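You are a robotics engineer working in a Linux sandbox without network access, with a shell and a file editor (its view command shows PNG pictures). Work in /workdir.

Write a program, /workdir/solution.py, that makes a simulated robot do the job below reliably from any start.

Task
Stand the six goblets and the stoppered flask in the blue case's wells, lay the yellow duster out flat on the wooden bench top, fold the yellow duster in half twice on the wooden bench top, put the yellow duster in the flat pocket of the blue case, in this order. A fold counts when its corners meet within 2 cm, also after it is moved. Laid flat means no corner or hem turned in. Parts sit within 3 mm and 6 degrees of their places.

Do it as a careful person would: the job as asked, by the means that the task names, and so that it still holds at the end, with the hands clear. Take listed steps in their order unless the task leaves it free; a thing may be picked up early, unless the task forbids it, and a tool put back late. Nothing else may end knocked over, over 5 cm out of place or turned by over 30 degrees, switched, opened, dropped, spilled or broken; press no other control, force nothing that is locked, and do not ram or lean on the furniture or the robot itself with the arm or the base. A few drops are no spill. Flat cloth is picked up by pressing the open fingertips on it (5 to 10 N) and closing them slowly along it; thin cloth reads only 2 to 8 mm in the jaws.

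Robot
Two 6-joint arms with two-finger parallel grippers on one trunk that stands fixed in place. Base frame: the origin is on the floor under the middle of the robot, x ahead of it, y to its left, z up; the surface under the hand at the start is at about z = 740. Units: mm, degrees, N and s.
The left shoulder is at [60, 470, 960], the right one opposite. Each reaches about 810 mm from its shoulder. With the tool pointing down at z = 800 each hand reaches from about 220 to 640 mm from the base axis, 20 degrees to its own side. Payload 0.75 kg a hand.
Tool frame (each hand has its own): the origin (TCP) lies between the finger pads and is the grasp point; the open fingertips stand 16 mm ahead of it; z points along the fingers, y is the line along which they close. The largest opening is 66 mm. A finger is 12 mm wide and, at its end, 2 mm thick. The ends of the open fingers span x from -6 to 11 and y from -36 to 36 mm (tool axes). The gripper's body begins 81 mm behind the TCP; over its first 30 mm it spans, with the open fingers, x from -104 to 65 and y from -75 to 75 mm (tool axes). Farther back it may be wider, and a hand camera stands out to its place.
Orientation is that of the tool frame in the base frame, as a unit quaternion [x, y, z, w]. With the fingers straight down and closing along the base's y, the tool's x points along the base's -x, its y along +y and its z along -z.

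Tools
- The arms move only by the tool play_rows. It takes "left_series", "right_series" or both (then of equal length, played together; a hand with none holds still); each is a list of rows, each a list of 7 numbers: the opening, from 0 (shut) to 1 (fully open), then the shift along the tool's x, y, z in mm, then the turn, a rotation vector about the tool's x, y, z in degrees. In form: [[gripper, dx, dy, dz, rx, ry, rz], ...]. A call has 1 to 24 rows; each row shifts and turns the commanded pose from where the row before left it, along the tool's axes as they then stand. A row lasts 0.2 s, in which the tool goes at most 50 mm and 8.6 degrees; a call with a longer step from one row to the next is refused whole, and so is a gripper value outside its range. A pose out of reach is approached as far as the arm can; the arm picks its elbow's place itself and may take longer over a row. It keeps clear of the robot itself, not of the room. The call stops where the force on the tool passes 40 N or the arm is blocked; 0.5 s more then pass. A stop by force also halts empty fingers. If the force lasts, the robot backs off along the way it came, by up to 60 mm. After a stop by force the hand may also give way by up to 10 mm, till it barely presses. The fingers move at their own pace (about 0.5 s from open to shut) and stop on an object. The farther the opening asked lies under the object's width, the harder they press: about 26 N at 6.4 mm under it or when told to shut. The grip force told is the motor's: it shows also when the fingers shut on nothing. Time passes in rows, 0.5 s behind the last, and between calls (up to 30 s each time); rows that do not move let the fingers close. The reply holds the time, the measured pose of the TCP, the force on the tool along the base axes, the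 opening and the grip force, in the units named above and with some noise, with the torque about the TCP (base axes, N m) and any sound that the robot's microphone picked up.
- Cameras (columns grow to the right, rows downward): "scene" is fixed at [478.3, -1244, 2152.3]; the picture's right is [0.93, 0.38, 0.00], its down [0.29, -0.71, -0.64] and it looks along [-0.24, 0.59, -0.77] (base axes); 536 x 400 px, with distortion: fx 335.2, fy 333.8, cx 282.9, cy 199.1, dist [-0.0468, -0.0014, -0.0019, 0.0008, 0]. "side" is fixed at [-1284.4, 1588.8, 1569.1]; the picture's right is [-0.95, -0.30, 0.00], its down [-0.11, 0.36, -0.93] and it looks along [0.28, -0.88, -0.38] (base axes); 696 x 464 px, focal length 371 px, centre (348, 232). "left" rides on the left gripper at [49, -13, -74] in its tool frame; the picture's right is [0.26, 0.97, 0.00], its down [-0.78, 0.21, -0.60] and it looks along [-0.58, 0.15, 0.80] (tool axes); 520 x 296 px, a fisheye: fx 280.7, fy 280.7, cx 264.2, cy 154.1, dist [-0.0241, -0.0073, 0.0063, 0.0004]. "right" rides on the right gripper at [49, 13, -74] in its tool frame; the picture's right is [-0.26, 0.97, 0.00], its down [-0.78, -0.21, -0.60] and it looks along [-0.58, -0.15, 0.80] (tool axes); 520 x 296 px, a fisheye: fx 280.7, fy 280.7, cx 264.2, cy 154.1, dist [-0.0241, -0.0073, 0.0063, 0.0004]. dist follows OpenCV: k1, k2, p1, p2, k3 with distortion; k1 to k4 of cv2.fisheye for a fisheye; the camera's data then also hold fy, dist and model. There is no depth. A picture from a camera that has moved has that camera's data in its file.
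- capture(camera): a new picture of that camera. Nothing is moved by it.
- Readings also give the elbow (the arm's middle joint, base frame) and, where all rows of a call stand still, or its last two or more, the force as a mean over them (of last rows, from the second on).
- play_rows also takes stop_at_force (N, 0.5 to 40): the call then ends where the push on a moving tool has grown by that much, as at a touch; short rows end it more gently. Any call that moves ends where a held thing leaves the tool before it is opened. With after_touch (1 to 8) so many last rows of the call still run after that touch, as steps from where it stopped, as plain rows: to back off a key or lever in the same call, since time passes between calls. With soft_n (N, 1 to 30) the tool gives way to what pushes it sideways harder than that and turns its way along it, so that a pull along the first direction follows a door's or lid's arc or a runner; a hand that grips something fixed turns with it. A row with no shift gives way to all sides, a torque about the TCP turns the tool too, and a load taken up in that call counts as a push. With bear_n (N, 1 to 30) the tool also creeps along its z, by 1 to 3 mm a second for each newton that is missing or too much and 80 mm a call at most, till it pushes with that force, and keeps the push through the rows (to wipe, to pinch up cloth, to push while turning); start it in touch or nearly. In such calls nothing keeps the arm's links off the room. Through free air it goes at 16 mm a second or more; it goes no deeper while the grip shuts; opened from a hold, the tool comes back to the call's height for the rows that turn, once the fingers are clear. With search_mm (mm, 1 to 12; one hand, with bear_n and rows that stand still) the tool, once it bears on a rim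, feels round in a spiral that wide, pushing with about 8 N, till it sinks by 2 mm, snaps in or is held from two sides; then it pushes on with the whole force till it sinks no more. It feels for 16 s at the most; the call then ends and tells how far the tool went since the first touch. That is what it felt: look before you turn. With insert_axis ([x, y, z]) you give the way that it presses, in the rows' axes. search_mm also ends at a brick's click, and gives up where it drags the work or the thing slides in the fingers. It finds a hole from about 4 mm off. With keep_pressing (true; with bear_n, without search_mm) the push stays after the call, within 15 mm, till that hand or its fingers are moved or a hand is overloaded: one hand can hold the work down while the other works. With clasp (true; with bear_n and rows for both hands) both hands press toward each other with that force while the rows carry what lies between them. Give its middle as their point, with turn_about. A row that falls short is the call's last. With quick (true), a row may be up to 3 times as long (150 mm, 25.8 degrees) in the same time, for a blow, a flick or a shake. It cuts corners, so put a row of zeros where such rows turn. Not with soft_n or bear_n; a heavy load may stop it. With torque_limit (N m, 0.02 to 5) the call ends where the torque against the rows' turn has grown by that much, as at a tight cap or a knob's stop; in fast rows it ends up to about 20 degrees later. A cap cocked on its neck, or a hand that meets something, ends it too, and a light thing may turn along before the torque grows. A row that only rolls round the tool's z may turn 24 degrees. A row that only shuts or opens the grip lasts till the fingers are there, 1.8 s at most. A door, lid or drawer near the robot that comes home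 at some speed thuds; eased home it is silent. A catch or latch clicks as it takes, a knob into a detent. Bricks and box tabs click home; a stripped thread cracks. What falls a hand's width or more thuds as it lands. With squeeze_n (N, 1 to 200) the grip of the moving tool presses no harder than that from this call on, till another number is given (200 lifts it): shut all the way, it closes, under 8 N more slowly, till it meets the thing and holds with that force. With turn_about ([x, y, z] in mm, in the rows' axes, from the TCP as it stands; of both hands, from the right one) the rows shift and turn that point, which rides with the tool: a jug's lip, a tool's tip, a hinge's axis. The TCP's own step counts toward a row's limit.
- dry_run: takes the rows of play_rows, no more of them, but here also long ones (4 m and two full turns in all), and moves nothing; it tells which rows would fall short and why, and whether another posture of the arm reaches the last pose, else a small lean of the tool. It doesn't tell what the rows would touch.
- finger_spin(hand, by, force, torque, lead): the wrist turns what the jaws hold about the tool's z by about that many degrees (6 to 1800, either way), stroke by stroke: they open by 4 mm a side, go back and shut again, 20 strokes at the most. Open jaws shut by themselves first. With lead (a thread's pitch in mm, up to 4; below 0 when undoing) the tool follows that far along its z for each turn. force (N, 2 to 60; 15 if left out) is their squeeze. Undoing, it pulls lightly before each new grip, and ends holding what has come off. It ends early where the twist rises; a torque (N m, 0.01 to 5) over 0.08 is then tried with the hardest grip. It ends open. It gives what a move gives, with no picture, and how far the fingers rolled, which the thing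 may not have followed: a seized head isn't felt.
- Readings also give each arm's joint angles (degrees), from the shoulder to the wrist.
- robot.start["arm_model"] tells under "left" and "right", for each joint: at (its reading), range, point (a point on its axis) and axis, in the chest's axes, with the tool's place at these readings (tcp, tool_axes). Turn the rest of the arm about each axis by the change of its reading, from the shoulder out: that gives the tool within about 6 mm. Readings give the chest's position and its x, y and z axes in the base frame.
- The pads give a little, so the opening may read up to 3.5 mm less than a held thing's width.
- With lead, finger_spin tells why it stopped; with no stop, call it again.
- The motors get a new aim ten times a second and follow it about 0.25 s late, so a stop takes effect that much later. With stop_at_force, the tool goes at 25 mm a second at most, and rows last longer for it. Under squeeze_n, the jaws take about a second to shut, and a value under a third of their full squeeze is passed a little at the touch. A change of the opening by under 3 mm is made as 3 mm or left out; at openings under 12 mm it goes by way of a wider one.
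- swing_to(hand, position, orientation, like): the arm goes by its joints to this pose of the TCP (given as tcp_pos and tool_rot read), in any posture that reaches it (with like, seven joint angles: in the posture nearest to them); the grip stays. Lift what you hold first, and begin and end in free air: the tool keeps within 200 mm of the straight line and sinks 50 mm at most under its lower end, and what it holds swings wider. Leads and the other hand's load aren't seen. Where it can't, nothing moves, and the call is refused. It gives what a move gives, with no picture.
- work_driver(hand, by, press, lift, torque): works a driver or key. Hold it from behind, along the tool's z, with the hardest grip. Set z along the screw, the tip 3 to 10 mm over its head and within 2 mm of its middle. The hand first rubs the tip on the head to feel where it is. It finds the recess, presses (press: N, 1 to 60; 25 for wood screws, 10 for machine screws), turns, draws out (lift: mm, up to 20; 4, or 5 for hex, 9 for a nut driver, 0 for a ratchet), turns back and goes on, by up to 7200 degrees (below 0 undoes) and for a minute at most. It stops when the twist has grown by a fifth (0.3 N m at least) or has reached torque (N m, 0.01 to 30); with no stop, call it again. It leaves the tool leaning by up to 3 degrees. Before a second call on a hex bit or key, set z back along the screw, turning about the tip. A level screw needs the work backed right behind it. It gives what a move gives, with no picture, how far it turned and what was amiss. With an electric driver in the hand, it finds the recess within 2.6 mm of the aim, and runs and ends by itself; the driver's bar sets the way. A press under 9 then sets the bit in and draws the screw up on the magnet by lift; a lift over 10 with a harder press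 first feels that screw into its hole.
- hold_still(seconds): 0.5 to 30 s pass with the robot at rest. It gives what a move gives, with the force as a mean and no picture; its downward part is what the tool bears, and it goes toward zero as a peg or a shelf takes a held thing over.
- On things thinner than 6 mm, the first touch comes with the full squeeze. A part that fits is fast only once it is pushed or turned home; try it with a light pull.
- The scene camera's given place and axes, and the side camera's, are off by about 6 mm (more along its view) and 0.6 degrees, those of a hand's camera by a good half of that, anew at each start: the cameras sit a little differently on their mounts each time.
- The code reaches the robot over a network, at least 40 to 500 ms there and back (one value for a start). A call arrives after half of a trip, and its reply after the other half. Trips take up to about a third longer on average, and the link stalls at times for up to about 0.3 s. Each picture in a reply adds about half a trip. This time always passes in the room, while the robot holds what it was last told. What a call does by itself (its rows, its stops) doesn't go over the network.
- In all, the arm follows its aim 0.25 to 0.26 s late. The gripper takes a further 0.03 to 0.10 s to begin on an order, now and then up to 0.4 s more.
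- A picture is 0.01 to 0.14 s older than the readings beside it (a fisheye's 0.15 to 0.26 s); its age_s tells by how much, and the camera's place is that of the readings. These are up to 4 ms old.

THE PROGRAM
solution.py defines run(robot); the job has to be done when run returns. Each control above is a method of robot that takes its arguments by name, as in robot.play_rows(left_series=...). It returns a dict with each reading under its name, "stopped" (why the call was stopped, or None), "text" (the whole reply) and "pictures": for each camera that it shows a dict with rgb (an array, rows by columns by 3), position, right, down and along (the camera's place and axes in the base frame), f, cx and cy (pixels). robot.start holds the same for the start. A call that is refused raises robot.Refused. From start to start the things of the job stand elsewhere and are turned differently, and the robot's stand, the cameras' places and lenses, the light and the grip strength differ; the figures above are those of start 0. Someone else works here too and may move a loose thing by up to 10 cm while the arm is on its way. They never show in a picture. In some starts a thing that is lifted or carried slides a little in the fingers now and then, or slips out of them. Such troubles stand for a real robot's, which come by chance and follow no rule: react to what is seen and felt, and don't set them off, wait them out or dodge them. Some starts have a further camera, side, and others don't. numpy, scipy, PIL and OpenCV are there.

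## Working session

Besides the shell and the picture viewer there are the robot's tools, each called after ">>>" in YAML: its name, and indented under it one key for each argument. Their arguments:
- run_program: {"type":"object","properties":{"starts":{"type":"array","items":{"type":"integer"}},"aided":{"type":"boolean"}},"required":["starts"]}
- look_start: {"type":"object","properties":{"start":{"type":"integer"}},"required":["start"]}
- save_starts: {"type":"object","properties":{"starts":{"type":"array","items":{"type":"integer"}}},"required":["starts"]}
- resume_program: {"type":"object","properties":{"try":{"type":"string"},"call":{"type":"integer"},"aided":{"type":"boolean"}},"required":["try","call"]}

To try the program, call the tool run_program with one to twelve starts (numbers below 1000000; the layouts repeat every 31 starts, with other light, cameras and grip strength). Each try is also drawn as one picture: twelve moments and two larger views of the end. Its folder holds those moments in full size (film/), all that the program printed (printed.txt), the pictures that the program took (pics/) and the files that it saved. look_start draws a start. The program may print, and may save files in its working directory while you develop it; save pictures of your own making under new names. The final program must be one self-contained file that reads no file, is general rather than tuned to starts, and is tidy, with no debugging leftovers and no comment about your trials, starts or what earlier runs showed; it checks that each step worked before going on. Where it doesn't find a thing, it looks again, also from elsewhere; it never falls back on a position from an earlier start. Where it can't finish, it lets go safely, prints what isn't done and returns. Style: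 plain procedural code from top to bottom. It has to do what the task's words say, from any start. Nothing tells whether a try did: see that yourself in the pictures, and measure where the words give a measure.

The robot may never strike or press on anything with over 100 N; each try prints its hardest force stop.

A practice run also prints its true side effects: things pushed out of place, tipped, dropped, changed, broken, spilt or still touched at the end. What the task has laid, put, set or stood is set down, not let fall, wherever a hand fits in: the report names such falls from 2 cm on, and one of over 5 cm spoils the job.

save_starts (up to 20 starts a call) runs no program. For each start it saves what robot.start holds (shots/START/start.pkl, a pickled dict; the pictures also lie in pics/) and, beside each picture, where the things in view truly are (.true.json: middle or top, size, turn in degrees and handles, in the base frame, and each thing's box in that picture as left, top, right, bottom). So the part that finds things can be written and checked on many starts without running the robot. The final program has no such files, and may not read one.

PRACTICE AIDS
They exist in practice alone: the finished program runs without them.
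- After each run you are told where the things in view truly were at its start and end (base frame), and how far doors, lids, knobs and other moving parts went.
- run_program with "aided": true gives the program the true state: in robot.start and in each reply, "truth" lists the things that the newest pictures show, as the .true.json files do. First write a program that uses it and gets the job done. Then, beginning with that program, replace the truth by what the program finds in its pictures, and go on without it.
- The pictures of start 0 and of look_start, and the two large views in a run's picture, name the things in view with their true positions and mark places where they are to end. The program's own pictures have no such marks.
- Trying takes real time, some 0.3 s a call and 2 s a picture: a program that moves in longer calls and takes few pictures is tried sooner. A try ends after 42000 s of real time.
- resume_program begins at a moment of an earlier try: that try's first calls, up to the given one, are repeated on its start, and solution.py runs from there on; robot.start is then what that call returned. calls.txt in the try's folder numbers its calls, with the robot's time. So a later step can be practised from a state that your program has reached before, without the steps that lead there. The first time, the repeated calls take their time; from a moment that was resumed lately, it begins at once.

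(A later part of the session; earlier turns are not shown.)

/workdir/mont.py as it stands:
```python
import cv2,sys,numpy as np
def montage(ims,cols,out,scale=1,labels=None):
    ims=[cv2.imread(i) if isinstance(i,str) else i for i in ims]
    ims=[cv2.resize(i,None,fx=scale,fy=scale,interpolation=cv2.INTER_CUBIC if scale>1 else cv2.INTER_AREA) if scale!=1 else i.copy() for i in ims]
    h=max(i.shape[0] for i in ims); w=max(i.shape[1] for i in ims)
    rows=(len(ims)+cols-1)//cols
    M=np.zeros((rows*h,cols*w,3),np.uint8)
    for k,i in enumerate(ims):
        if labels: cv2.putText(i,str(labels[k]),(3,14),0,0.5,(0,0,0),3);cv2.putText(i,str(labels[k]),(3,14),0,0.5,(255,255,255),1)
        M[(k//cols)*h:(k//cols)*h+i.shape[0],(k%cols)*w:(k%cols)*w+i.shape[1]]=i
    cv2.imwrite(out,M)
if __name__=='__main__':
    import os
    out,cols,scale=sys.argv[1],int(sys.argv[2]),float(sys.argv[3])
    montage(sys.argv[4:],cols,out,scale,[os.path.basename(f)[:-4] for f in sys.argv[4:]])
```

```bash
cd /workdir && cat src/z_dev.py src/t_lib.py src/t_air3.py build.sh
```

```text
# ---------------------------------------------------------------- development harness
import pickle, time, traceback
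DEV = dict(views=[], calls=[], lines=[], n=0)
RESUME = None
np.set_printoptions(linewidth=200, suppress=True, precision=1)


class Spy:
    def __init__(self, robot):
        self._r, self.start, self.Refused = robot, robot.start, robot.Refused
        DEV["truth"] = robot.start.get("truth"); DEV["clock"] = robot.start.get("clock")

    def __getattr__(self, name):
        def call(**k):
            DEV["n"] += 1
            r = getattr(self._r, name)(**k)
            DEV["truth"] = r.get("truth")
            for t in dev_truth("blue presentation case"): WORLD.setdefault("true_case", np.r_[t["centre"][:2], 0])
            DEV["clock"] = r.get("clock", DEV.get("clock"))
            DEV["calls"].append((DEV["n"], name, {a: b for a, b in k.items() if "series" not in a}, r["text"], r.get("truth")))
            return r
        return call


def dev_print(*a):
    DEV["lines"].append("[%d %.0fs] " % (DEV["n"], DEV.get("clock") or 0) + " ".join(str(x) for x in a))


def dev_view(view):
    view["id"] = len(DEV["views"]); view["call"] = DEV["n"]; view["truth"] = DEV.get("truth")
    view["tools"] = {h: tool(h) for h in ARM}; view["mount"] = mount(view["hand"]); view["case"] = WORLD.get("case")
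    DEV["views"].append(view)


def dev_truth(name):
    return [t for t in DEV.get("truth") or [] if t["name"] == name]


def dev_map():
    """truth frame -> program frame"""
    return WORLD["case"] @ pose(-WORLD["true_case"])


def dev_cloth():
    t = dev_truth("yellow duster")
    if not t:
        dev_scene(); t = dev_truth("yellow duster")
    if not t:
        return None
    return carry(dev_map(), t[0]["own_corners"])


def dev_report(tag):
    t = dev_truth("yellow duster")
    if t:
        c = dev_cloth()
        dev_print(tag, "open", t[0]["lies_open"], "top", t[0]["top_z"], "corners", c.round().tolist(),
                  "sides", [round(length(c[i] - c[(i + 1) % 4])) for i in range(4)], {k: v for k, v in t[0].items() if k not in ("name", "centre", "corners", "top_z", "own_corners", "lies_open", "box")})


def dev_mark(name):
    dev_print("MARK", name, "call", DEV["n"])
    pickle.dump((DEV["n"], ARM, {k: v for k, v in WORLD.items() if k not in ("robot", "views")}), open("mark_%s.pkl" % name, "wb"))


def dev_resume(robot):
    if not RESUME:
        return False
    import base64
    DEV["n"], arm, world = pickle.loads(base64.b64decode(RESUME))
    for h in ARM: ARM[h].update(arm[h])
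    WORLD.update(world); WORLD["robot"] = robot
    if "left_tcp_pos" in robot.start: take_readings(robot.start)
    return True


def dev_scene():
    WORLD["robot"].capture(camera="scene")


def dev_save():
    for v in DEV["views"]:
        for k in [k for k, x in v.items() if k != "rgb" and isinstance(x, np.ndarray) and x.size > 20000]:
            del v[k]
    pickle.dump(dict(views=DEV["views"], calls=DEV["calls"], arm=ARM, world={k: v for k, v in WORLD.items() if k != "robot"},
                     extra=DEV.get("extra"), shown=DEV.get("shown")), open("log.pkl", "wb"))
    open("log.txt", "w").write("\n".join(DEV["lines"]) + "\n")


def run(robot):
    t = time.time()
    try:
        main(Spy(robot))
    except Exception:
        dev_print(traceback.format_exc()); print(traceback.format_exc()[-600:])
    dev_print("real time", round(time.time() - t))
    dev_save()


def dev_draw(shape, flat, views, truth=None, centre=None):
    c = np.rint(centre if centre is not None else (shape["middle"] if shape else np.array([450, 250])))
    G = level_grid(c[0] - 200, c[0] + 200, c[1] - 200, c[1] + 200, BENCH + 1, 1.0)[::-1, ::-1]
    im = np.zeros((400, 400, 3), np.float32); done = np.zeros((400, 400), bool)
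    for v in views:
        v.setdefault("image", v["rgb"].astype(np.float32))
        px = project(v, G); ok = sample((~ARM[v["hand"]]["fingers"]).astype(np.float32), px) > 0.99
        im[ok & ~done] = sample(v["image"], px)[ok & ~done]; done |= ok
    im = im.astype(np.uint8).copy()
    P = lambda p: (int(round(c[1] + 199 - p[1])), int(round(c[0] + 199 - p[0])))
    if shape:
        for p, d in zip(shape["outline"][::3], shape["doubtful"][::3]): cv2.circle(im, P(p), 0, (255, 0, 0) if d else (0, 0, 255), -1)
        for k in shape["corners"]:
            cv2.line(im, P(k["at"]), P(k["at"] + 20 * k["inward"]), (255, 0, 255), 1)
            cv2.putText(im, "%d %.1f %.1f %d/%d" % (k["angle"], k["blunt"], k["rough"], *k["runs"]), (min(max(P(k["at"])[0] - 50, 0), 280), P(k["at"] - 14 * k["inward"])[1] + 4), 0, 0.36, (0, 0, 0), 1, cv2.LINE_AA)
    if truth is not None:
        for i, p in enumerate(truth):
            cv2.circle(im, P(p), 4, (0, 160, 0) if p[2] < 745 else (255, 0, 0), 1); cv2.putText(im, str(i), (P(p)[0] + 4, P(p)[1] - 4), 0, 0.4, (0, 110, 0), 1)
    return im


def dev_shape(shape, flat, tag="map"):
    views = [v for v in DEV["views"][DEV.get("mapped", 0):] if v["width"] > 60 and v["T"][2, 3] > 950][-5:] if tag == "map" else DEV["views"][-1:]
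    DEV["mapped"] = len(DEV["views"])
    t = dev_truth("yellow duster")
    v = DEV["views"][-1]; v["tag"] = tag; v["group"] = [w["id"] for w in views]
    DEV.setdefault("shown", {})[v["id"]] = dev_draw(shape, flat, views, dev_cloth() if t and "true_case" in WORLD else None)
    dev_print(tag, "view", v["id"], "n", len(views), "area", shape and shape["area"], "open", t and t[0]["lies_open"])


def dev_begin(robot):
    if not dev_resume(robot):
        wake_up(robot)
        park("left"); calibrate("right"); park("right"); calibrate("left")
        anchor("left"); dev_mark("cal")


def show_corner(c):
    return "%s q%.2f" % (c["tip"].round(), cornerness(c))


BENT_BACK = np.array([0, 0, 0, 0, -40, 0])


def swing(hand, T, near=None, **options):
    q = true_joints(hand, T, ARM[hand]["q"] if near is None else near)
    if q is None:
        raise GiveUp("swing out of reach")
    why = follow({hand: joint_line(hand, q)}, rest=2, **options)
    dev_print("swing", hand, q.round(), ARM[hand]["q"].round(), "miss", gap(tool(hand), T).round(1))


def truth_now(tag):
    dev_scene(); dev_report(tag)
    return dev_cloth()
ROLL = 0


def both(goals, nears={}, **options):
    qs = {h: true_joints(h, T, nears.get(h, ARM[h]["q"])) for h, T in goals.items()}
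    n = max(len(joint_line(h, q)) for h, q in qs.items())
    follow({h: list(np.linspace(ARM[h]["q"], q, n + 1)[1:]) for h, q in qs.items()}, **options)


def lowest(tag):
    c = truth_now(tag)
    return c[c[:, 2].argmin()]


def held(a, u, height, span, least=25, yaw=None, right_height=None):
    return {"right": leaning("right", a, right_height or height, bearing("right", a), least),
            "left": leaning("left", a + span * u, height, heading(-u) if yaw is None else yaw)}


def at_tip(P, R):
    return pose(P + 17 * UP + 7 * R[:, 2] - R @ FINGERTIP, R)


def main(robot):
    dev_begin(robot)
    shape = survey(np.array([500.0, 320.0])); dev_report("heap")
    depth = cv2.distanceTransform(shape["patch"].astype(np.uint8), cv2.DIST_L2, 5)
    spot = map_points(np.unravel_index(depth.argmax(), depth.shape))
    pinch("left", pinch_pose("left", spot, bearing("left", spot)))
    H = np.array([340.0, 170.0])
    go("left", raised("left", tool("left"), 280))
    go("left", tips_at("left", H, 560, bearing("left", H)), rest=6)
    P = lowest("hung")
    go("left", tips_at("left", tip_of("left")[:2] + H - P[:2], tip_of("left")[2] - BENCH + 1065 - P[2], bearing("left", H)), rest=6)
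    P = lowest("hung"); yaw = bearing("right", P); R = aimed(yaw, 135)
    set_grip("right", FULL)
    swing("right", pose([330, -200, 1000], aimed(45, 10)))
    for dy in (-45, 45):
        swing("right", pose(P - 130 * toward(yaw) + dy * toward(yaw + 90) + 0 * UP, aimed(yaw, 75)), BENT_BACK); snap("right")
    swing("right", shifted(at_tip(P, R), -60 * R[:, 2]), BENT_BACK)
    P = lowest("hung")
    move("right", at_tip(P, R), speed=15, rest=2)
    set_grip("right", 0); dev_print("width", ARM["right"]["width"]); dev_mark("air1")
    A = tip_of("right")
    go("left", tips_at("left", A[:2] + 170 * toward(yaw)[:2], A[2] + 60 - BENCH, bearing("left", H)))
    both({"right": pose(A + 50 * UP, aimed(yaw, 85) @ turn(2, ROLL / 2)), "left": tips_at("left", A[:2] + 150 * toward(yaw)[:2], A[2] - 30 - BENCH, bearing("left", H))})
    T = leaning("right", H, 455, yaw); T = T @ pose([0, 0, 0], turn(2, ROLL))
    both({"right": T, "left": tips_at("left", H + 90 * toward(yaw)[:2], 1020 - BENCH, bearing("left", H) - 30)})
    set_grip("left", FULL)
    go("left", pose([330, 420, 1000], aimed(-90)), rest=6); dev_mark("corner1")
    P = lowest("corner1"); R = aimed(-100, 85)
    for dy in (-45, 45):
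        swing("left", pose(P + 50 * UP - 130 * R[:, 2] + dy * R[:, 1], aimed(-100, 65)), np.array([0, 0, 0, 70, 90, -90])); snap("left")
    swing("left", shifted(at_tip(P, R), -60 * R[:, 2]))
    P = lowest("corner1")
    move("left", at_tip(P, R), speed=15, rest=2)
    set_grip("left", 0); dev_print("width", ARM["left"]["width"]); dev_mark("air2")
    u = toward(80)[:2]; v = toward(-10)[:2]; a = np.array([245.0, board_side() + 85])
    mid = {"right": pose([310, H[1] - 10, 1130], aimed(yaw, 70) @ turn(2, ROLL / 2)), "left": pose([350, H[1] + 150, 930], aimed(-100, 45))}
    both(mid, {"right": np.array([0, 0, 0, 0, 10, ROLL / 2])})
    both(held(a, u, 240, 320), {"right": np.array([0, 0, 0, 0, 30, 0])})
    both(held(a, u, 240, 345), rest=4); truth_now("diagonal"); dev_mark("diagonal")
    for ahead, height in [(0, 190), (30, 160), (66, 132), (120, 85), (165, 40), (195, 6)]:
        together(held(a + ahead * v, u, height, 345, right_height=max(height, 50)), speed=20)
    truth_now("laid"); let_go(["left"])
    shape = survey(np.array([330.0, 330.0])); dev_report("triangle"); anchor("left"); dev_mark("triangle")
    apex = shape["outline"][np.argmin(shape["outline"] @ v + 1000 * shape["doubtful"])]
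    pinch("left", pinch_pose("left", apex + 36 * v, heading(v))); truth_now("pinched"); dev_mark("pinched")
    u = np.array([0.0, 1.0])
    together(held(np.array([360, board_side() + 55]), u, 150, 200, yaw=-35))
    together(held(np.array([340, board_side() + 55]), u, 320, 215, yaw=-60))
    span = stretch() - 6; truth_now("hanging")
    for x, h in [(540, 300)] + [(540 - ahead, height) for ahead, height in LAYING]:
        together(held(np.array([x, board_side() + np.interp(x, (300, 550), (55, 42))]), u, h, span, yaw=-55), speed=20)
    truth_now("laid"); let_go(list(ARM)); park("right")
    shape = survey(np.array([420.0, 280.0])); dev_report("flat"); anchor("left"); dev_mark("flat")
#!/bin/bash
# build.sh TESTFILE [MARK.pkl] : development build
cd /workdir; cat src/[a-s]_*.py src/z_dev.py src/t_lib.py src/$1.py > solution.py
if [ -n "$2" ]; then echo "RESUME = '$(base64 -w0 $2)'" >> solution.py; python3 -c "import pickle;print('call',pickle.load(open('$2','rb'))[0])"; fi
python3 -c "import solution"
```

View /workdir/start0/pics/000_scene.png

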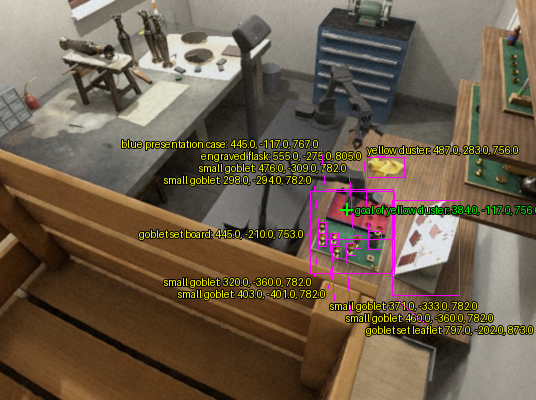

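```bash
cd /workdir && cat src/b_see.py && ls runs | tr '\n' ' '
```

```text
# ---------------------------------------------------------------- pictures

def told_camera(picture):
    u, _, vt = np.linalg.svd(np.array([picture["right"], picture["down"], picture["along"]]).T)
    return pose(picture["position"], u @ vt)


def project(view, points, T=None):
    """Pixels of world points in a hand camera's picture."""
    T = view["T"] if T is None else T
    c = (np.asarray(points, float) - T[:3, 3]) @ T[:3, :3]
    r = np.hypot(c[..., 0], c[..., 1]) + 1e-9
    a = np.arctan2(r, c[..., 2])
    k, a2 = view["dist"], np.minimum(a * a, 2.0)
    scale = a * (1 + a2 * (k[0] + a2 * (k[1] + a2 * (k[2] + a2 * k[3])))) / r
    return np.stack([view["f"] * scale * c[..., 0] + view["cx"], view["fy"] * scale * c[..., 1] + view["cy"]], -1)


def rays(view, pixels):
    """World directions of pixels."""
    pixels = np.asarray(pixels, float)
    x, y = (pixels[..., 0] - view["cx"]) / view["f"], (pixels[..., 1] - view["cy"]) / view["fy"]
    d = np.hypot(x, y) + 1e-9
    a, k = d, view["dist"]
    for _ in range(5):
        a2 = a * a
        a = d / (1 + a2 * (k[0] + a2 * (k[1] + a2 * (k[2] + a2 * k[3]))))
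    return np.stack([np.sin(a) * x / d, np.sin(a) * y / d, np.cos(a)], -1) @ view["T"][:3, :3].T


def on_level(view, pixels, z):
    """Where the rays of pixels meet the height z."""
    d, eye = rays(view, pixels), view["T"][:3, 3]
    return eye + d * ((z - eye[2]) / np.minimum(d[..., 2], -1e-3))[..., None]


def sample(image, pixels, outside=0.0):
    flat = np.asarray(pixels, np.float32).reshape(-1, 2)
    count = len(flat)
    grid = np.resize(flat, (count // 1024 + 1, 1024, 2))
    got = cv2.remap(image, grid[..., 0], grid[..., 1], cv2.INTER_LINEAR,
                    borderMode=cv2.BORDER_CONSTANT, borderValue=(outside,) * 4)
    return got.reshape(-1, *image.shape[2:])[:count].reshape(*np.shape(pixels)[:-1], *image.shape[2:])


def level_grid(x0, x1, y0, y1, z, step):
    x, y = np.meshgrid(np.arange(x0, x1, step), np.arange(y0, y1, step), indexing="ij")
    return np.stack([x, y, np.full(x.shape, float(z))], -1)


def chroma(colour):
    c = np.asarray(colour, float) + 8
    return c / c.sum(-1, keepdims=True)


def disk(radius):
    return cv2.getStructuringElement(cv2.MORPH_ELLIPSE, (2 * radius + 1,) * 2)


def grown(mask, radius):
    return cv2.dilate(mask.astype(np.uint8), disk(radius)) > 0


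def finger_mask(views):
    """The pixels that the open fingers cover: those that stay dark and grey from picture to picture."""
    smooth = np.array([cv2.GaussianBlur(view["image"], (0, 0), 1.0) for view in views])
    top, low = smooth.max(-1), smooth.min(-1)
    dull = np.mean((top < 150) & (top - low < 14 + 0.18 * top), axis=0) > 0.7
    _, labels = cv2.connectedComponents(cv2.morphologyEx(dull.astype(np.uint8), cv2.MORPH_OPEN, disk(2)))
    mask = np.zeros(labels.shape, np.uint8)
    for label in np.argsort(-np.bincount(labels.ravel())[1:])[:2] + 1:
        cv2.drawContours(mask, cv2.findContours((labels == label).astype(np.uint8), cv2.RETR_EXTERNAL,
                                                cv2.CHAIN_APPROX_SIMPLE)[0], -1, 1, -1)
    return grown(cv2.morphologyEx(mask, cv2.MORPH_CLOSE, disk(22)), 5)


def snap(hand):
    """A picture from the hand's camera, placed by the arm model."""
    view = dict(WORLD["robot"].capture(camera=hand)["pictures"][hand])
    arm = ARM[hand]
    q = joints_for(hand, told_camera(view) @ inverse(arm["mount"]), arm["q"])
    if q is None or np.abs(q - arm["q"]).max() > 3:
        q = arm["q"]
    view.update(hand=hand, q=q, width=arm["width"], image=view["rgb"].astype(np.float32),
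                T=camera_model(hand, q)[0], fixed=False)
    dev_view(view)  #DEV
    return view


# ---------------------------------------------------------------- the case as a landmark

# The case's frame: origin under its middle, x from the pocket to the wells.
GOBLET_WELLS = [(118, 72), (60, 72), (60, 24), (118, -72), (60, -24), (60, -72)]
FLASK_WELL = (118, 0)
SHADES = dict(rim=(85, 100, 160), wall=(25, 25, 50), red=(195, 65, 85), shade=(110, 35, 50),
              felt=(65, 130, 95), trim=(190, 150, 100), wood=(160, 122, 88))


def case_edges(eye):
    """The edges of case and board seen from `eye`: points, tangents, normals, colours on both sides."""
    parts = []

    def add(points, tangents, normals, inner, outer):
        parts.append([np.broadcast_to(np.asarray(v, float), points.shape)
                      for v in (points, tangents, normals, SHADES[inner], SHADES[outer])])

    def straight(a, b, normal, inner, outer, visible=True):
        if visible:
            points = np.linspace(a, b, int(length(np.subtract(b, a)) / 7))[1:-1]
            add(points, unit(np.subtract(b, a)), normal, inner, outer)

    height = max(eye[2] - RIM, 1.0)
    for s in (-1, 1):
        out, n = (eye[1] * s - 100) / height, (0, s, 0)
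        straight((-155, 100 * s, RIM), (155, 100 * s, RIM), n, "rim",
                 "wall" if out > 0.1 else "felt" if s < 0 else "wood", not 0 < out < 0.1)
        straight((-151, 96 * s, RIM), (30, 96 * s, RIM), n, "wall" if out < -0.1 else "red", "rim",
                 not -0.12 < out < -0.02)
        straight((30, 96 * s, RIM), (151, 96 * s, RIM), n, "red", "rim", out > -0.15)
        out, n = (eye[0] * s - 155) / height, (s, 0, 0)
        straight((155 * s, -100, RIM), (155 * s, 100, RIM), n, "rim", "wall" if out > 0.1 else "wood",
                 out > 0.1 or out < (-0.5 if s > 0 else 0))
        straight((151 * s, -96, RIM), (151 * s, 96, RIM), n, "wall" if out < -0.1 and s < 0 else "red", "rim",
                 out > -0.3 if s > 0 else not -0.12 < out < -0.02)
        straight((159 * s, -287.3, BOARD), (159 * s, -120, BOARD), n, "felt", "trim")
    straight((30, -96, INSERT), (30, 96, INSERT), (1, 0, 0), "shade", "red", eye[0] < 10)
    straight((-155, -100, BOARD), (155, -100, BOARD), (0, 1, 0), "felt", "wall", (-eye[1] - 100) / height > 0.15)
    straight((-159, -287.3, BOARD), (159, -287.3, BOARD), (0, 1, 0), "trim", "felt")
    ring = np.array([toward(a) for a in range(0, 360, 20)])
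    for (x, y), radius in [(well, 15.05) for well in GOBLET_WELLS] + [(FLASK_WELL, 23.2)]:
        add((x, y, INSERT) + radius * ring, np.cross(UP, ring), ring, "shade", "red")
    return [np.concatenate(column) for column in zip(*parts)]


def edge_normals(view, T, points, tangents, normals):
    """Pixels of edge points, and the edges' normals in the picture."""
    at = project(view, points, T)
    along = unit(project(view, points + tangents, T) - at)
    n = np.stack([-along[:, 1], along[:, 0]], 1)
    return at, n * np.sign(((project(view, points + normals, T) - at) * n).sum(1))[:, None]


def profiles(image, at, n, offsets):
    """The picture along lines across an edge."""
    along = np.stack([n[:, 1], -n[:, 0]], 1)[:, None]
    pixels = at[:, None] + offsets[None, :, None] * n[:, None]
    return sum(sample(image, pixels + k * along) for k in (-1, 0, 1)) / 3


def best_steps(slope, merit, offsets):
    """For each profile the place of its best peak of slope, and that peak's merit."""
    peak = np.zeros(slope.shape, bool)
    peak[:, 1:-1] = (slope[:, 1:-1] >= slope[:, :-2]) & (slope[:, 1:-1] > slope[:, 2:])
    merit = np.where(peak, merit, 0)
    rows, j = np.arange(len(slope)), np.clip(merit.argmax(1), 1, len(offsets) - 2)
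    a, b, c = slope[rows, j - 1], slope[rows, j], slope[rows, j + 1]
    return offsets[j] + 0.25 * (a - c) / np.minimum(a - 2 * b + c, -1e-6), merit[rows, j]


def inside(view, pixels, margin=3):
    rows, columns = view["rgb"].shape[:2]
    return np.all((pixels > margin) & (pixels < np.array([columns, rows]) - 1 - margin), -1)


def find_case_edges(view, T, reach):
    """Look for the case's edges within `reach` pixels of where a camera at T (case frame) sees them."""
    points, tangents, normals, inner, outer = case_edges(T[:3, 3])
    at, n = edge_normals(view, T, points, tangents, normals)
    use = inside(view, at)
    points, at, n, inner, outer = points[use], at[use], n[use], inner[use], outer[use]
    if not len(points):
        return points, at, n
    offsets = np.arange(-reach - 2, reach + 2.1, 0.5)
    colours = profiles(view["image"], at, n, offsets)
    slope = 2 * gaussian_filter1d((colours * unit(outer - inner)[:, None]).sum(-1), 1.3, axis=1, order=1)[:, 4:-4]
    wrong = 0
    for seen, shade in ((colours[:, :-8], inner), (colours[:, 8:], outer)):
        thin = (shade == SHADES["rim"]).all(1) | (shade == SHADES["trim"]).all(1)
        off = np.linalg.norm(chroma(seen) - chroma(shade)[:, None], axis=-1)
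        wrong = np.maximum(wrong, np.where(thin, 0.4, 1.0)[:, None] * off / 0.15)
    shift, merit = best_steps(slope, slope * np.exp(-wrong ** 2) * (wrong < 1), offsets[4:-4])
    good = merit > 2.5
    return points[good], (at + shift[:, None] * n)[good], n[good]


def pixel_slopes(view, T, points, n):
    """How far edge points move along their normals for each nudge of the camera."""
    at = project(view, points, T)
    return np.stack([((project(view, points, nudged(T, 0.01 * e)) - at) * n).sum(1) / 0.01 for e in np.eye(6)], 1)


def track_case(view, guess, doubt):
    """The camera's pose from the case's edges, starting at `guess`; with its weight and the edges that fit."""
    to_case, prior = inverse(WORLD["case"]), np.linalg.inv(doubt)
    spread = 5 * np.sqrt(np.trace(doubt[3:, 3:])) + 1.2 * np.sqrt(np.trace(doubt[:3, :3]))
    T, H, fits = guess, np.zeros((6, 6)), 0
    for reach in [r for r in (22, 14, 8) if r < 3 * spread] + [5, 3, 2]:
        points, found, n = find_case_edges(view, to_case @ T, reach)
        if len(points) < 15:
            return guess, np.zeros((6, 6)), 0
        points, scale = carry(WORLD["case"], points), max(0.4, reach / 6)
        J = pixel_slopes(view, T, points, n)
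        for _ in range(5):
            miss = ((found - project(view, points, T)) * n).sum(1)
            w = 1 / (1 + (miss / scale) ** 2) / (1.5 * scale) ** 2
            H = J.T @ (w[:, None] * J)
            T = nudged(T, np.linalg.solve(H + prior, J.T @ (w * miss) + prior @ gap(guess, T)))
        fits = int((np.abs(miss) < 0.5).sum())
        if reach == 2 and fits < 0.55 * len(points):
            fits = 0
    return T, H, fits


def match_case(view):
    """Rough pose of the case as this picture shows it, or None."""
    step = 5.0
    grid = level_grid(100, 850, -600, 600, 770, step)
    r, g, b = np.moveaxis(sample(view["image"], project(view, grid)), -1, 0)
    lit = np.maximum(np.maximum(r, g), b) > 95
    red = np.where((r > 1.7 * g) & (r > 1.4 * b) & (b > 0.9 * g) & lit, 1.0, -0.7 * lit).astype(np.float32)
    green = ((g > 1.25 * r) & (g > 1.05 * b) & (g > 50)).astype(np.float32)
    patch, best = level_grid(-330, 331, -330, 331, 0, step), (0, None)
    for yaw in range(-180, 180, 4):
        x, y, _ = np.moveaxis(patch @ turn(2, yaw), -1, 0)
        lining = (np.abs(x) < 151) & (np.abs(y) < 96)
        border = (np.abs(x) < 185) & (np.abs(y) < 130) & ~lining
        felt = (np.abs(x) < 159) & (y < -100) & (y > -287)
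        score = sum(cv2.filter2D(layer, -1, kernel.astype(np.float32), borderType=cv2.BORDER_CONSTANT)
                    for layer, kernel in ((red, lining), (-np.maximum(red, 0), border), (0.5 * green, felt)))
        at = np.unravel_index(score.argmax(), score.shape)
        if score[at] > best[0]:
            best = (score[at], pose([*grid[at][:2], 0], turn(2, yaw)))
    return best[1] if best[0] > 1200 else None


POSE_NOISE = np.diag(np.array([0.6, 0.6, 0.7, 0.12, 0.12, 0.12]) ** 2)


def fix_view(view, guess=None):
    """Correct a picture's pose by the case, if it shows, and learn the arm's errors from it."""
    hand = view["hand"]
    C, J = camera_model(hand, view["q"])
    T, H, fits = track_case(view, C if guess is None else guess, J @ ARM[hand]["doubt"] @ J.T + 3 * POSE_NOISE)
    view.update(T=C, fixed=fits >= (40 if len(ARM[hand]["sightings"]) > 3 else 120))
    if view["fixed"]:
        view["T"] = T
        if fits >= 90:
            weight = np.linalg.inv(np.linalg.inv(H + 1e-6 * np.eye(6)) + POSE_NOISE)
            ARM[hand]["sightings"] = (ARM[hand]["sightings"] + [(view["q"], T, weight)])
            fit_errors(hand)
    dev_print("view", view.get("id"), hand, "fits", fits, "off", gap(T, C).round(1))  #DEV
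    return view


def look(hand):
    return fix_view(snap(hand))


def viewing_pose(hand, target, yaw, tilt, distance):
    """The tool's pose that shows `target` in the open upper middle of its camera's picture."""
    R = aimed(yaw, tilt)
    sight = R @ unit([-0.40, 0.10 * SIDE[hand], 0.91])
    return pose(np.asarray(target) - distance * sight - R @ ARM[hand]["mount"][:3, 3], R)


def park(hand):
    go(hand, pose([300, 430 * SIDE[hand], 1010], aimed(0)))


def recentre(hand):
    """Move the case, and all seen by it, so that this arm's base stands where it is told."""
    arm = ARM[hand]
    level = np.array([1, 1, 0, 0, 0, 0]) * arm["errors"][:6]
    level[5] = arm["errors"][5] - SIDE[hand] * arm["errors"][6]
    back = inverse(base_error(hand, level))
    WORLD["case"] = back @ WORLD["case"]
    arm["sightings"] = [(q, back @ T, weight) for q, T, weight in arm["sightings"]]
    arm["errors"][[0, 1, 5, 6]] = 0
    fit_errors(hand)


def calibrate(hand):
    """Find the case and look at it from several sides, to learn how this arm's readings are off."""
    for y in (0, 150, -150, 300, -300):
        spot = [450, y, RIM] if "case" not in WORLD else carry(WORLD["case"], [0, y / 3, RIM])
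        T = viewing_pose(hand, spot, bearing(hand, spot) * 0.6, 10, 340)
        if not reachable(hand, T):
            continue
        go(hand, T, grip=FULL, rest=1)
        view = snap(hand)
        seen = match_case(view)
        if seen is None:
            continue
        known = "case" in WORLD
        WORLD.setdefault("case", seen)
        if fix_view(view, WORLD["case"] @ inverse(seen) @ view["T"])["fixed"]:
            break
        if not known:
            del WORLD["case"]
    else:
        raise GiveUp("the blue case was not found")
    middle, views = carry(WORLD["case"], [20, -20, RIM]), [view]
    for swing, tilt, distance in ((-30, 10, 300), (-55, -5, 260), (-10, 30, 260), (25, 25, 330),
                                  (60, 5, 280), (15, -8, 230), (-5, 5, 360)):
        for more in (0, 8, 16, 24, 32):
            T = viewing_pose(hand, middle, bearing(hand, middle) - SIDE[hand] * swing, tilt + more, distance)
            if T[2, 3] > 915 and reachable(hand, T):
                go(hand, T, rest=1)
                views.append(look(hand))
                break
    if len(ARM[hand]["sightings"]) < 4:
        raise GiveUp("the %s camera does not make out the case" % hand)
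    ARM[hand]["fingers"] = finger_mask(views)
    if not ARM[OTHER[hand]]["sightings"]:
        recentre(hand)
003_start0 004_start1 004_start3 005_start14 005_start4 005_start5 005_start7 006_start0 007_start19 007_start5 008_start1 008_start4 009_start17 009_start5 010_start5 011_start17 011_start5 012_start5 013_start5 014_start5 015_start5 016_start5 017_start5 018_start5 019_start5 020_start5 021_start5 022_start5 023_start5 024_start5 025_start0 025_start5 026_start5 027_start5 028_start0 028_start5 029_start5 030_start5 
```

```bash
cd /workdir && cat show.py && python3 - <<'EOF'
import pickle
for r in ("008_start1","008_start4"):
    d=pickle.load(open(f"runs/{r}/log.pkl","rb"))
    print(r,[(v["id"],v.get("tag"),v["hand"]) for v in d["views"] if v.get("tag")])
    print(d["extra"])
EOF
cat src/t_measure.py; python3 -c "
import json
for s in (1,2,4):
    d=json.load(open(f'shots/{s}/pics/000_scene.true.json')) if __import__('os').path.exists(f'shots/{s}/pics/000_scene.true.json') else None
    print(s); 
    for t in (d if isinstance(d,list) else d.get('things',d)): print('  ',{k:v for k,v in t.items() if k not in ('box',)})
"
```

```text
import sys,pickle,numpy as np,cv2
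from mont import montage
# show.py OUT cols scale RUN:id,id,... [file.png ...]
ims=[];lab=[]
for a in sys.argv[4:]:
    if a.endswith('.png'): ims.append(cv2.imread(a)); lab.append(a.split('/')[-1]); continue
    raw=a.endswith('!'); a=a.rstrip('!')
    run,ids=a.split(':'); L=pickle.load(open(f'runs/{run}/log.pkl','rb')); V=L['views']; S=L.get('shown') or {}
    sel=[]
    for p in ids.split(','):
        if '~' in p: x,y=p.split('~'); sel+=list(range(len(V)))[int(x or 0):(int(y) if y else None)]
        elif p.lstrip('-').isdigit(): sel.append(int(p))
        else: sel+=[v['id'] for v in V if v.get('tag')==p]
    for i in sel: ims.append((S.get(V[i]['id'],V[i]['rgb']) if not raw else V[i]['rgb'])[:,:,::-1].copy()); lab.append(f"{run.split('start')[1]}:{V[i]['id']} c{V[i]['call']} {V[i].get('tag','')}")
montage(ims,int(sys.argv[2]),sys.argv[1],float(sys.argv[3]),lab)
008_start1 [(7, 'finger', 'right'), (8, 'finger', 'right'), (9, 'finger', 'right'), (10, 'finger', 'right'), (11, 'finger', 'right'), (12, 'small goblet', 'right'), (13, 'engraved flask', 'right'), (14, 'engraved flask', 'right'), (15, 'engraved flask', 'right'), (16, 'flask stopper', 'right')]
{'small goblet': [array([ 326., -287.,  782.]), array([ 352., -343.,  782.]), array([ 421., -333.,  782.]), array([ 535., -316.,  782.]), array([ 421., -263.,  782.]), array([ 487., -238.,  782.])], 'engraved flask': [array([ 575., -233.,  805.])], 'flask stopper': [array([ 580., -318.,  773.])]}
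008_start4 [(7, 'finger', 'right'), (8, 'finger', 'right'), (9, 'finger', 'right'), (10, 'finger', 'right'), (11, 'finger', 'right'), (12, 'small goblet', 'right'), (13, 'engraved flask', 'right'), (14, 'engraved flask', 'right'), (15, 'engraved flask', 'right')]
{'small goblet': [array([ 300., -300.,  782.]), array([ 308., -371.,  782.]), array([ 503., -242.,  782.]), array([ 415., -351.,  782.]), array([ 448., -294.,  782.]), array([ 554., -437.,  756.])], 'engraved flask': [array([ 592., -263.,  805.])], 'flask stopper': [array([ 492., -429.,  751.])]}


def main(robot):
    dev_begin(robot)
    P = [430, 150, 930]
    go("left", pose(P, aimed(-40)), grip=36)
    go("right", viewing_pose("right", [430, 150, 1010], 62, 72, 380), rest=1)
    for yaw in (-118, -73, -28, 17, 62):
        go("left", pose(P, aimed(yaw)), rest=2); snap("right")["tag"] = "gripper"
    go("right", viewing_pose("right", [430, 150, 960], 62, 72, 215), rest=1)
    for yaw, w in ((62, 66), (62, 36), (62, 0), (-28, 0), (-28, 66), (-118, 66)):
        go("left", pose(P, aimed(yaw)), grip=w, rest=4); v = snap("right"); v["tag"] = "gripper"; v["other"] = ARM["left"]["width"]
1
   {'name': 'small goblet', 'centre': [306.0, -279.0, 782.0], 'size': [34.0, 34.0, 60.0], 'yaw': 85.0, 'tilt': 0, 'foot_top_z': [752.0, 812.0]}
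   {'name': 'small goblet', 'centre': [332.0, -335.0, 782.0], 'size': [34.0, 34.0, 60.0], 'yaw': 36.0, 'tilt': 0, 'foot_top_z': [752.0, 812.0]}
   {'name': 'small goblet', 'centre': [401.0, -325.0, 782.0], 'size': [34.0, 34.0, 60.0], 'yaw': -32.0, 'tilt': 0, 'foot_top_z': [752.0, 812.0]}
   {'name': 'small goblet', 'centre': [515.0, -308.0, 782.0], 'size': [34.0, 34.0, 60.0], 'yaw': -166.0, 'tilt': 0, 'foot_top_z': [752.0, 812.0]}
   {'name': 'small goblet', 'centre': [401.0, -255.0, 782.0], 'size': [34.0, 34.0, 60.0], 'yaw': -5.0, 'tilt': 0, 'foot_top_z': [752.0, 812.0]}
   {'name': 'small goblet', 'centre': [467.0, -230.0, 782.0], 'size': [34.0, 34.0, 60.0], 'yaw': 77.0, 'tilt': 0, 'foot_top_z': [752.0, 812.0]}
   {'name': 'engraved flask', 'centre': [555.0, -225.0, 805.0], 'size': [51.0, 51.0, 107.0], 'yaw': -90.0, 'tilt': 0, 'foot_top_z': [752.0, 859.0]}
   {'name': 'flask stopper', 'centre': [560.0, -310.0, 773.0], 'size': [22.0, 22.0, 39.0], 'yaw': -90.0, 'tilt': 0, 'foot_top_z': [754.0, 793.0]}
   {'name': 'yellow duster', 'centre': [497.0, 329.0, 756.0], 'corners': [[410.0, 284.0, 750.0], [507.0, 237.0, 747.0], [596.0, 411.0, 761.0], [497.0, 406.0, 750.0]], 'top_z': 798.0, 'own_corners': [[417.0, 279.0, 741.0], [420.0, 354.0, 750.0], [600.0, 387.0, 741.0], [507.0, 237.0, 747.0]], 'lies_open': 0.28}
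   {'name': 'wooden bench top', 'top': [630.0, 60.0, 740.0], 'size': [1180.0, 780.0], 'yaw': 90.0}
   {'name': 'flat pocket of the blue case', 'top': [384.0, -67.0, 756.0], 'size': [190.0, 179.0], 'yaw': 90.0}
   {'name': 'goblet set board', 'centre': [445.0, -160.0, 753.0], 'size': [400.0, 330.0, 26.0], 'yaw': -90.0, 'tilt': 0, 'foot_top_z': [740.0, 766.0]}
   {'name': 'blue presentation case', 'centre': [445.0, -67.0, 767.0], 'size': [200.0, 310.0, 30.0], 'yaw': -90.0, 'tilt': 0, 'foot_top_z': [752.0, 782.0]}
2
   {'name': 'small goblet', 'centre': [305.0, -217.0, 782.0], 'size': [34.0, 34.0, 60.0], 'yaw': -112.0, 'tilt': 0, 'foot_top_z': [752.0, 812.0]}
   {'name': 'small goblet', 'centre': [479.0, -200.0, 782.0], 'size': [34.0, 34.0, 60.0], 'yaw': -168.0, 'tilt': 0, 'foot_top_z': [752.0, 812.0]}
   {'name': 'small goblet', 'centre': [372.0, -164.0, 782.0], 'size': [34.0, 34.0, 60.0], 'yaw': -90.0, 'tilt': 0, 'foot_top_z': [752.0, 812.0]}
   {'name': 'small goblet', 'centre': [386.0, -233.0, 782.0], 'size': [34.0, 34.0, 60.0], 'yaw': 71.0, 'tilt': 0, 'foot_top_z': [752.0, 812.0]}
   {'name': 'small goblet', 'centre': [505.0, -263.0, 782.0], 'size': [34.0, 34.0, 60.0], 'yaw': -132.0, 'tilt': 0, 'foot_top_z': [752.0, 812.0]}
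   {'name': 'small goblet', 'centre': [431.0, -289.0, 782.0], 'size': [34.0, 34.0, 60.0], 'yaw': -109.0, 'tilt': 0, 'foot_top_z': [752.0, 812.0]}
   {'name': 'engraved flask', 'centre': [569.0, -190.0, 805.0], 'size': [51.0, 51.0, 107.0], 'yaw': -136.0, 'tilt': 0, 'foot_top_z': [752.0, 859.0]}
   {'name': 'flask stopper', 'centre': [563.0, -327.0, 751.0], 'size': [22.0, 22.0, 39.0], 'yaw': -158.0, 'tilt': 117, 'foot_top_z': [730.0, 772.0]}
   {'name': 'yellow duster', 'centre': [533.0, 387.0, 755.0], 'corners': [[438.0, 377.0, 758.0], [569.0, 309.0, 748.0], [622.0, 410.0, 741.0], [593.0, 512.0, 741.0]], 'top_z': 794.0, 'own_corners': [[471.0, 319.0, 741.0], [438.0, 377.0, 758.0], [609.0, 474.0, 741.0], [569.0, 309.0, 748.0]], 'lies_open': 0.31}
   {'name': 'wooden bench top', 'top': [630.0, 110.0, 740.0], 'size': [1180.0, 780.0], 'yaw': 90.0}
   {'name': 'flat pocket of the blue case', 'top': [385.0, -17.0, 756.0], 'size': [190.0, 179.0], 'yaw': 90.0}
   {'name': 'goblet set board', 'centre': [445.0, -110.0, 753.0], 'size': [400.0, 330.0, 26.0], 'yaw': -90.0, 'tilt': 0, 'foot_top_z': [740.0, 766.0]}
   {'name': 'blue presentation case', 'centre': [445.0, -17.0, 767.0], 'size': [200.0, 310.0, 30.0], 'yaw': -90.0, 'tilt': 0, 'foot_top_z': [752.0, 782.0]}
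4
   {'name': 'small goblet', 'centre': [295.0, -262.0, 782.0], 'size': [34.0, 34.0, 60.0], 'yaw': -166.0, 'tilt': 0, 'foot_top_z': [752.0, 812.0]}
   {'name': 'small goblet', 'centre': [303.0, -333.0, 782.0], 'size': [34.0, 34.0, 60.0], 'yaw': -4.0, 'tilt': 0, 'foot_top_z': [752.0, 812.0]}
   {'name': 'small goblet', 'centre': [498.0, -204.0, 782.0], 'size': [34.0, 34.0, 60.0], 'yaw': -86.0, 'tilt': 0, 'foot_top_z': [752.0, 812.0]}
   {'name': 'small goblet', 'centre': [410.0, -313.0, 782.0], 'size': [34.0, 34.0, 60.0], 'yaw': 13.0, 'tilt': 0, 'foot_top_z': [752.0, 812.0]}
   {'name': 'small goblet', 'centre': [443.0, -256.0, 782.0], 'size': [34.0, 34.0, 60.0], 'yaw': 39.0, 'tilt': 0, 'foot_top_z': [752.0, 812.0]}
   {'name': 'small goblet', 'centre': [549.0, -399.0, 756.0], 'size': [34.0, 34.0, 60.0], 'yaw': -2.0, 'tilt': 90, 'foot_top_z': [733.0, 780.0]}
   {'name': 'engraved flask', 'centre': [587.0, -225.0, 805.0], 'size': [51.0, 51.0, 107.0], 'yaw': 38.0, 'tilt': 0, 'foot_top_z': [752.0, 859.0]}
   {'name': 'flask stopper', 'centre': [487.0, -391.0, 751.0], 'size': [22.0, 22.0, 39.0], 'yaw': 5.0, 'tilt': 90, 'foot_top_z': [736.0, 766.0]}
   {'name': 'yellow duster', 'centre': [582.0, 328.0, 755.0], 'corners': [[500.0, 244.0, 751.0], [619.0, 240.0, 741.0], [678.0, 395.0, 751.0], [582.0, 412.0, 741.0]], 'top_z': 793.0, 'own_corners': [[500.0, 244.0, 751.0], [493.0, 325.0, 741.0], [648.0, 371.0, 741.0], [619.0, 240.0, 741.0]], 'lies_open': 0.29}
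   {'name': 'wooden bench top', 'top': [630.0, 60.0, 740.0], 'size': [1180.0, 780.0], 'yaw': 90.0}
   {'name': 'flat pocket of the blue case', 'top': [385.0, -67.0, 756.0], 'size': [190.0, 179.0], 'yaw': 90.0}
   {'name': 'goblet set board', 'centre': [445.0, -160.0, 753.0], 'size': [400.0, 330.0, 26.0], 'yaw': -90.0, 'tilt': 0, 'foot_top_z': [740.0, 766.0]}
   {'name': 'blue presentation case', 'centre': [445.0, -67.0, 767.0], 'size': [200.0, 310.0, 30.0], 'yaw': -90.0, 'tilt': 0, 'foot_top_z': [752.0, 782.0]}
```

```bash
cd /workdir && python3 show.py v/a.png 3 1.25 '008_start1:12~17!' '008_start4:12~16!' && python3 - <<'EOF'
import json,glob,os
for s in range(31):
    T={}
    for cam in ("scene","right","side","left"):
        f=f'shots/{s}/pics/000_{cam}.true.json'
        if os.path.exists(f):
            d=json.load(open(f)); d=d if isinstance(d,list) else d.get('things',d)
            for t in d: T[(t['name'],tuple(t.get('centre',t.get('top'))))]=t
    L=list(T.values())
    b=[t for t in L if t['name']=='goblet set board']
    by=b[0]['centre'][1] if b else None
    print(s,'by',by,' '.join("%s(%d,%d,%d%s)"%(t['name'].split()[-1][:2].upper(),t['centre'][0],t['centre'][1]-(by or 0),t['centre'][2],(' t%d y%d'%(t['tilt'],t['yaw']) if t['tilt'] else '')) for t in L if t['name'] in('small goblet','engraved flask','flask stopper')))
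EOF
```

```text
0 by -210.0 GO(298,-84,782) GO(320,-150,782) GO(403,-191,782) GO(371,-123,782) GO(476,-99,782) GO(460,-150,782) FL(555,-65,805) ST(586,-192,771)
1 by -160.0 GO(306,-119,782) GO(332,-175,782) GO(401,-165,782) GO(515,-148,782) GO(401,-95,782) GO(467,-70,782) FL(555,-65,805) ST(560,-150,773)
2 by -110.0 GO(305,-107,782) GO(479,-90,782) GO(372,-54,782) GO(386,-123,782) GO(505,-153,782) GO(431,-179,782) FL(569,-80,805) ST(563,-217,751 t117 y-158)
3 by -110.0 GO(522,-199,782) GO(310,-131,782) GO(375,-51,782) GO(423,-134,782) GO(484,-62,782) GO(450,-192,782) FL(555,-65,805) ST(511,-147,771)
4 by -160.0 GO(295,-102,782) GO(303,-173,782) GO(498,-44,782) GO(410,-153,782) GO(443,-96,782) GO(549,-239,756 t90 y-2) FL(587,-65,805) ST(487,-231,751 t90 y5)
5 by -110.0 GO(320,-65,782) GO(544,-194,782) GO(402,-73,782) GO(356,-163,782) GO(473,-91,782) GO(460,-150,782) FL(555,-65,805) ST(523,-141,771)
6 by -160.0 GO(305,-55,782) GO(434,-98,782) GO(382,-72,782) GO(370,-135,782) GO(491,-91,782) GO(464,-168,782) FL(555,-65,805) ST(519,-189,771)
7 by -160.0 GO(320,-65,782) GO(300,-155,782) GO(395,-97,782) GO(390,-150,782) GO(377,-241,756 t90 y-178) GO(478,-181,782) FL(555,-65,805) ST(514,-132,771)
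8 by -160.0 GO(339,-121,782) GO(439,-107,782) GO(390,-65,782) GO(380,-193,782) GO(535,-191,782) GO(459,-173,782) FL(583,-106,805) ST(513,-120,771)
9 by -110.0 GO(324,-46,782) GO(320,-150,782) GO(405,-46,782) GO(401,-130,782) GO(475,-56,782) GO(460,-150,782) FL(555,-65,805) ST(559,-119,771)
10 by -160.0 GO(320,-65,782) GO(447,-61,782) GO(394,-187,782) GO(350,-122,782) GO(458,-151,782) GO(585,-196,782) FL(550,-50,805) ST(343,-193,771)
11 by -110.0 GO(369,-56,782) GO(308,-134,782) GO(430,-61,782) GO(376,-127,782) GO(446,-173,782) GO(453,-114,782) FL(535,-87,805) ST(560,-193,771)
12 by -160.0 GO(320,-65,782) GO(314,-124,782) GO(374,-58,782) GO(392,-188,782) GO(484,-68,782) GO(466,-181,782) FL(555,-65,805) ST(544,-197,771)
13 by -210.0 GO(320,-65,782) GO(332,-124,782) GO(374,-55,782) GO(420,-131,782) GO(504,-85,782) GO(504,-151,782) FL(586,-56,805) ST(386,-191,771)
14 by -160.0 GO(320,-65,782) GO(308,-187,782) GO(453,-119,782) GO(379,-118,782) GO(460,-65,782) GO(492,-178,782) FL(555,-65,805) ST(620,-236,751 t90 y-135)
15 by -160.0 GO(320,-65,782) GO(307,-174,782) GO(385,-189,782) GO(390,-130,782) GO(460,-65,782) GO(491,-137,782) FL(570,-95,805) ST(411,-82,771)
16 by -160.0 GO(444,-162,782) GO(391,-69,782) GO(375,-168,782) GO(320,-96,782) GO(518,-111,782) GO(511,-182,782) FL(589,-106,805) ST(574,-187,771)
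17 by -160.0 GO(320,-65,782) GO(311,-198,782) GO(404,-83,782) GO(371,-180,782) GO(487,-91,782) GO(484,-150,782) FL(554,-90,805) ST(531,-168,771)
18 by -160.0 GO(298,-88,782) GO(307,-163,782) GO(387,-80,782) GO(444,-161,782) GO(489,-66,782) GO(505,-184,782) FL(555,-65,805) ST(393,-131,771)
19 by -210.0 GO(320,-65,782) GO(320,-150,782) GO(384,-96,782) GO(390,-150,782) GO(460,-65,782) GO(484,-173,782) FL(555,-65,805)
20 by -160.0 GO(324,-92,782) GO(294,-180,782) GO(414,-118,782) GO(513,-125,782) GO(460,-65,782) GO(387,-240,756 t90 y1) FL(555,-65,805) ST(506,-193,771)
21 by -110.0 GO(302,-57,782) GO(319,-115,782) GO(388,-44,782) GO(390,-150,782) GO(583,-197,782) GO(497,-171,782) FL(555,-65,805) ST(588,-122,771)
22 by -210.0 GO(320,-65,782) GO(355,-139,782) GO(428,-87,782) GO(543,-118,782) GO(584,-57,782) GO(465,-170,782) FL(525,-54,805) ST(524,-186,771)
23 by -110.0 GO(308,-53,782) GO(304,-121,782) GO(390,-65,782) GO(402,-153,782) GO(514,-191,782) GO(479,-92,782) FL(555,-65,805) ST(490,-138,771)
24 by -110.0 GO(335,-183,782) GO(516,-133,782) GO(390,-65,782) GO(390,-150,782) GO(470,-44,782) GO(576,-243,756 t90 y-1) FL(544,-60,805) ST(461,-177,771)
25 by -160.0 GO(320,-65,782) GO(320,-150,782) GO(430,-61,782) GO(380,-121,782) GO(483,-76,782) GO(529,-151,782) FL(555,-65,805) ST(379,-186,771)
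26 by -160.0 GO(315,-101,782) GO(293,-166,782) GO(376,-86,782) GO(358,-167,782) GO(439,-43,782) GO(510,-169,782) FL(567,-95,805) ST(565,-179,771)
27 by -160.0 GO(428,-120,782) GO(297,-137,782) GO(390,-65,782) GO(400,-188,782) GO(460,-65,782) GO(506,-158,782) FL(527,-51,805) ST(560,-150,773)
28 by -160.0 GO(293,-107,782) GO(306,-172,782) GO(370,-86,782) GO(397,-191,782) GO(460,-65,782) GO(473,-127,782) FL(555,-65,805) ST(503,-45,771)
29 by -210.0 GO(444,-161,782) GO(320,-150,782) GO(390,-65,782) GO(390,-150,782) GO(464,-103,782) GO(538,-198,782) FL(555,-65,805) ST(337,-98,771)
30 by -160.0 GO(296,-77,782) GO(323,-165,782) GO(382,-58,782) GO(399,-112,782) GO(460,-65,782) GO(505,-161,782) FL(516,-86,805) ST(581,-120,771)
```

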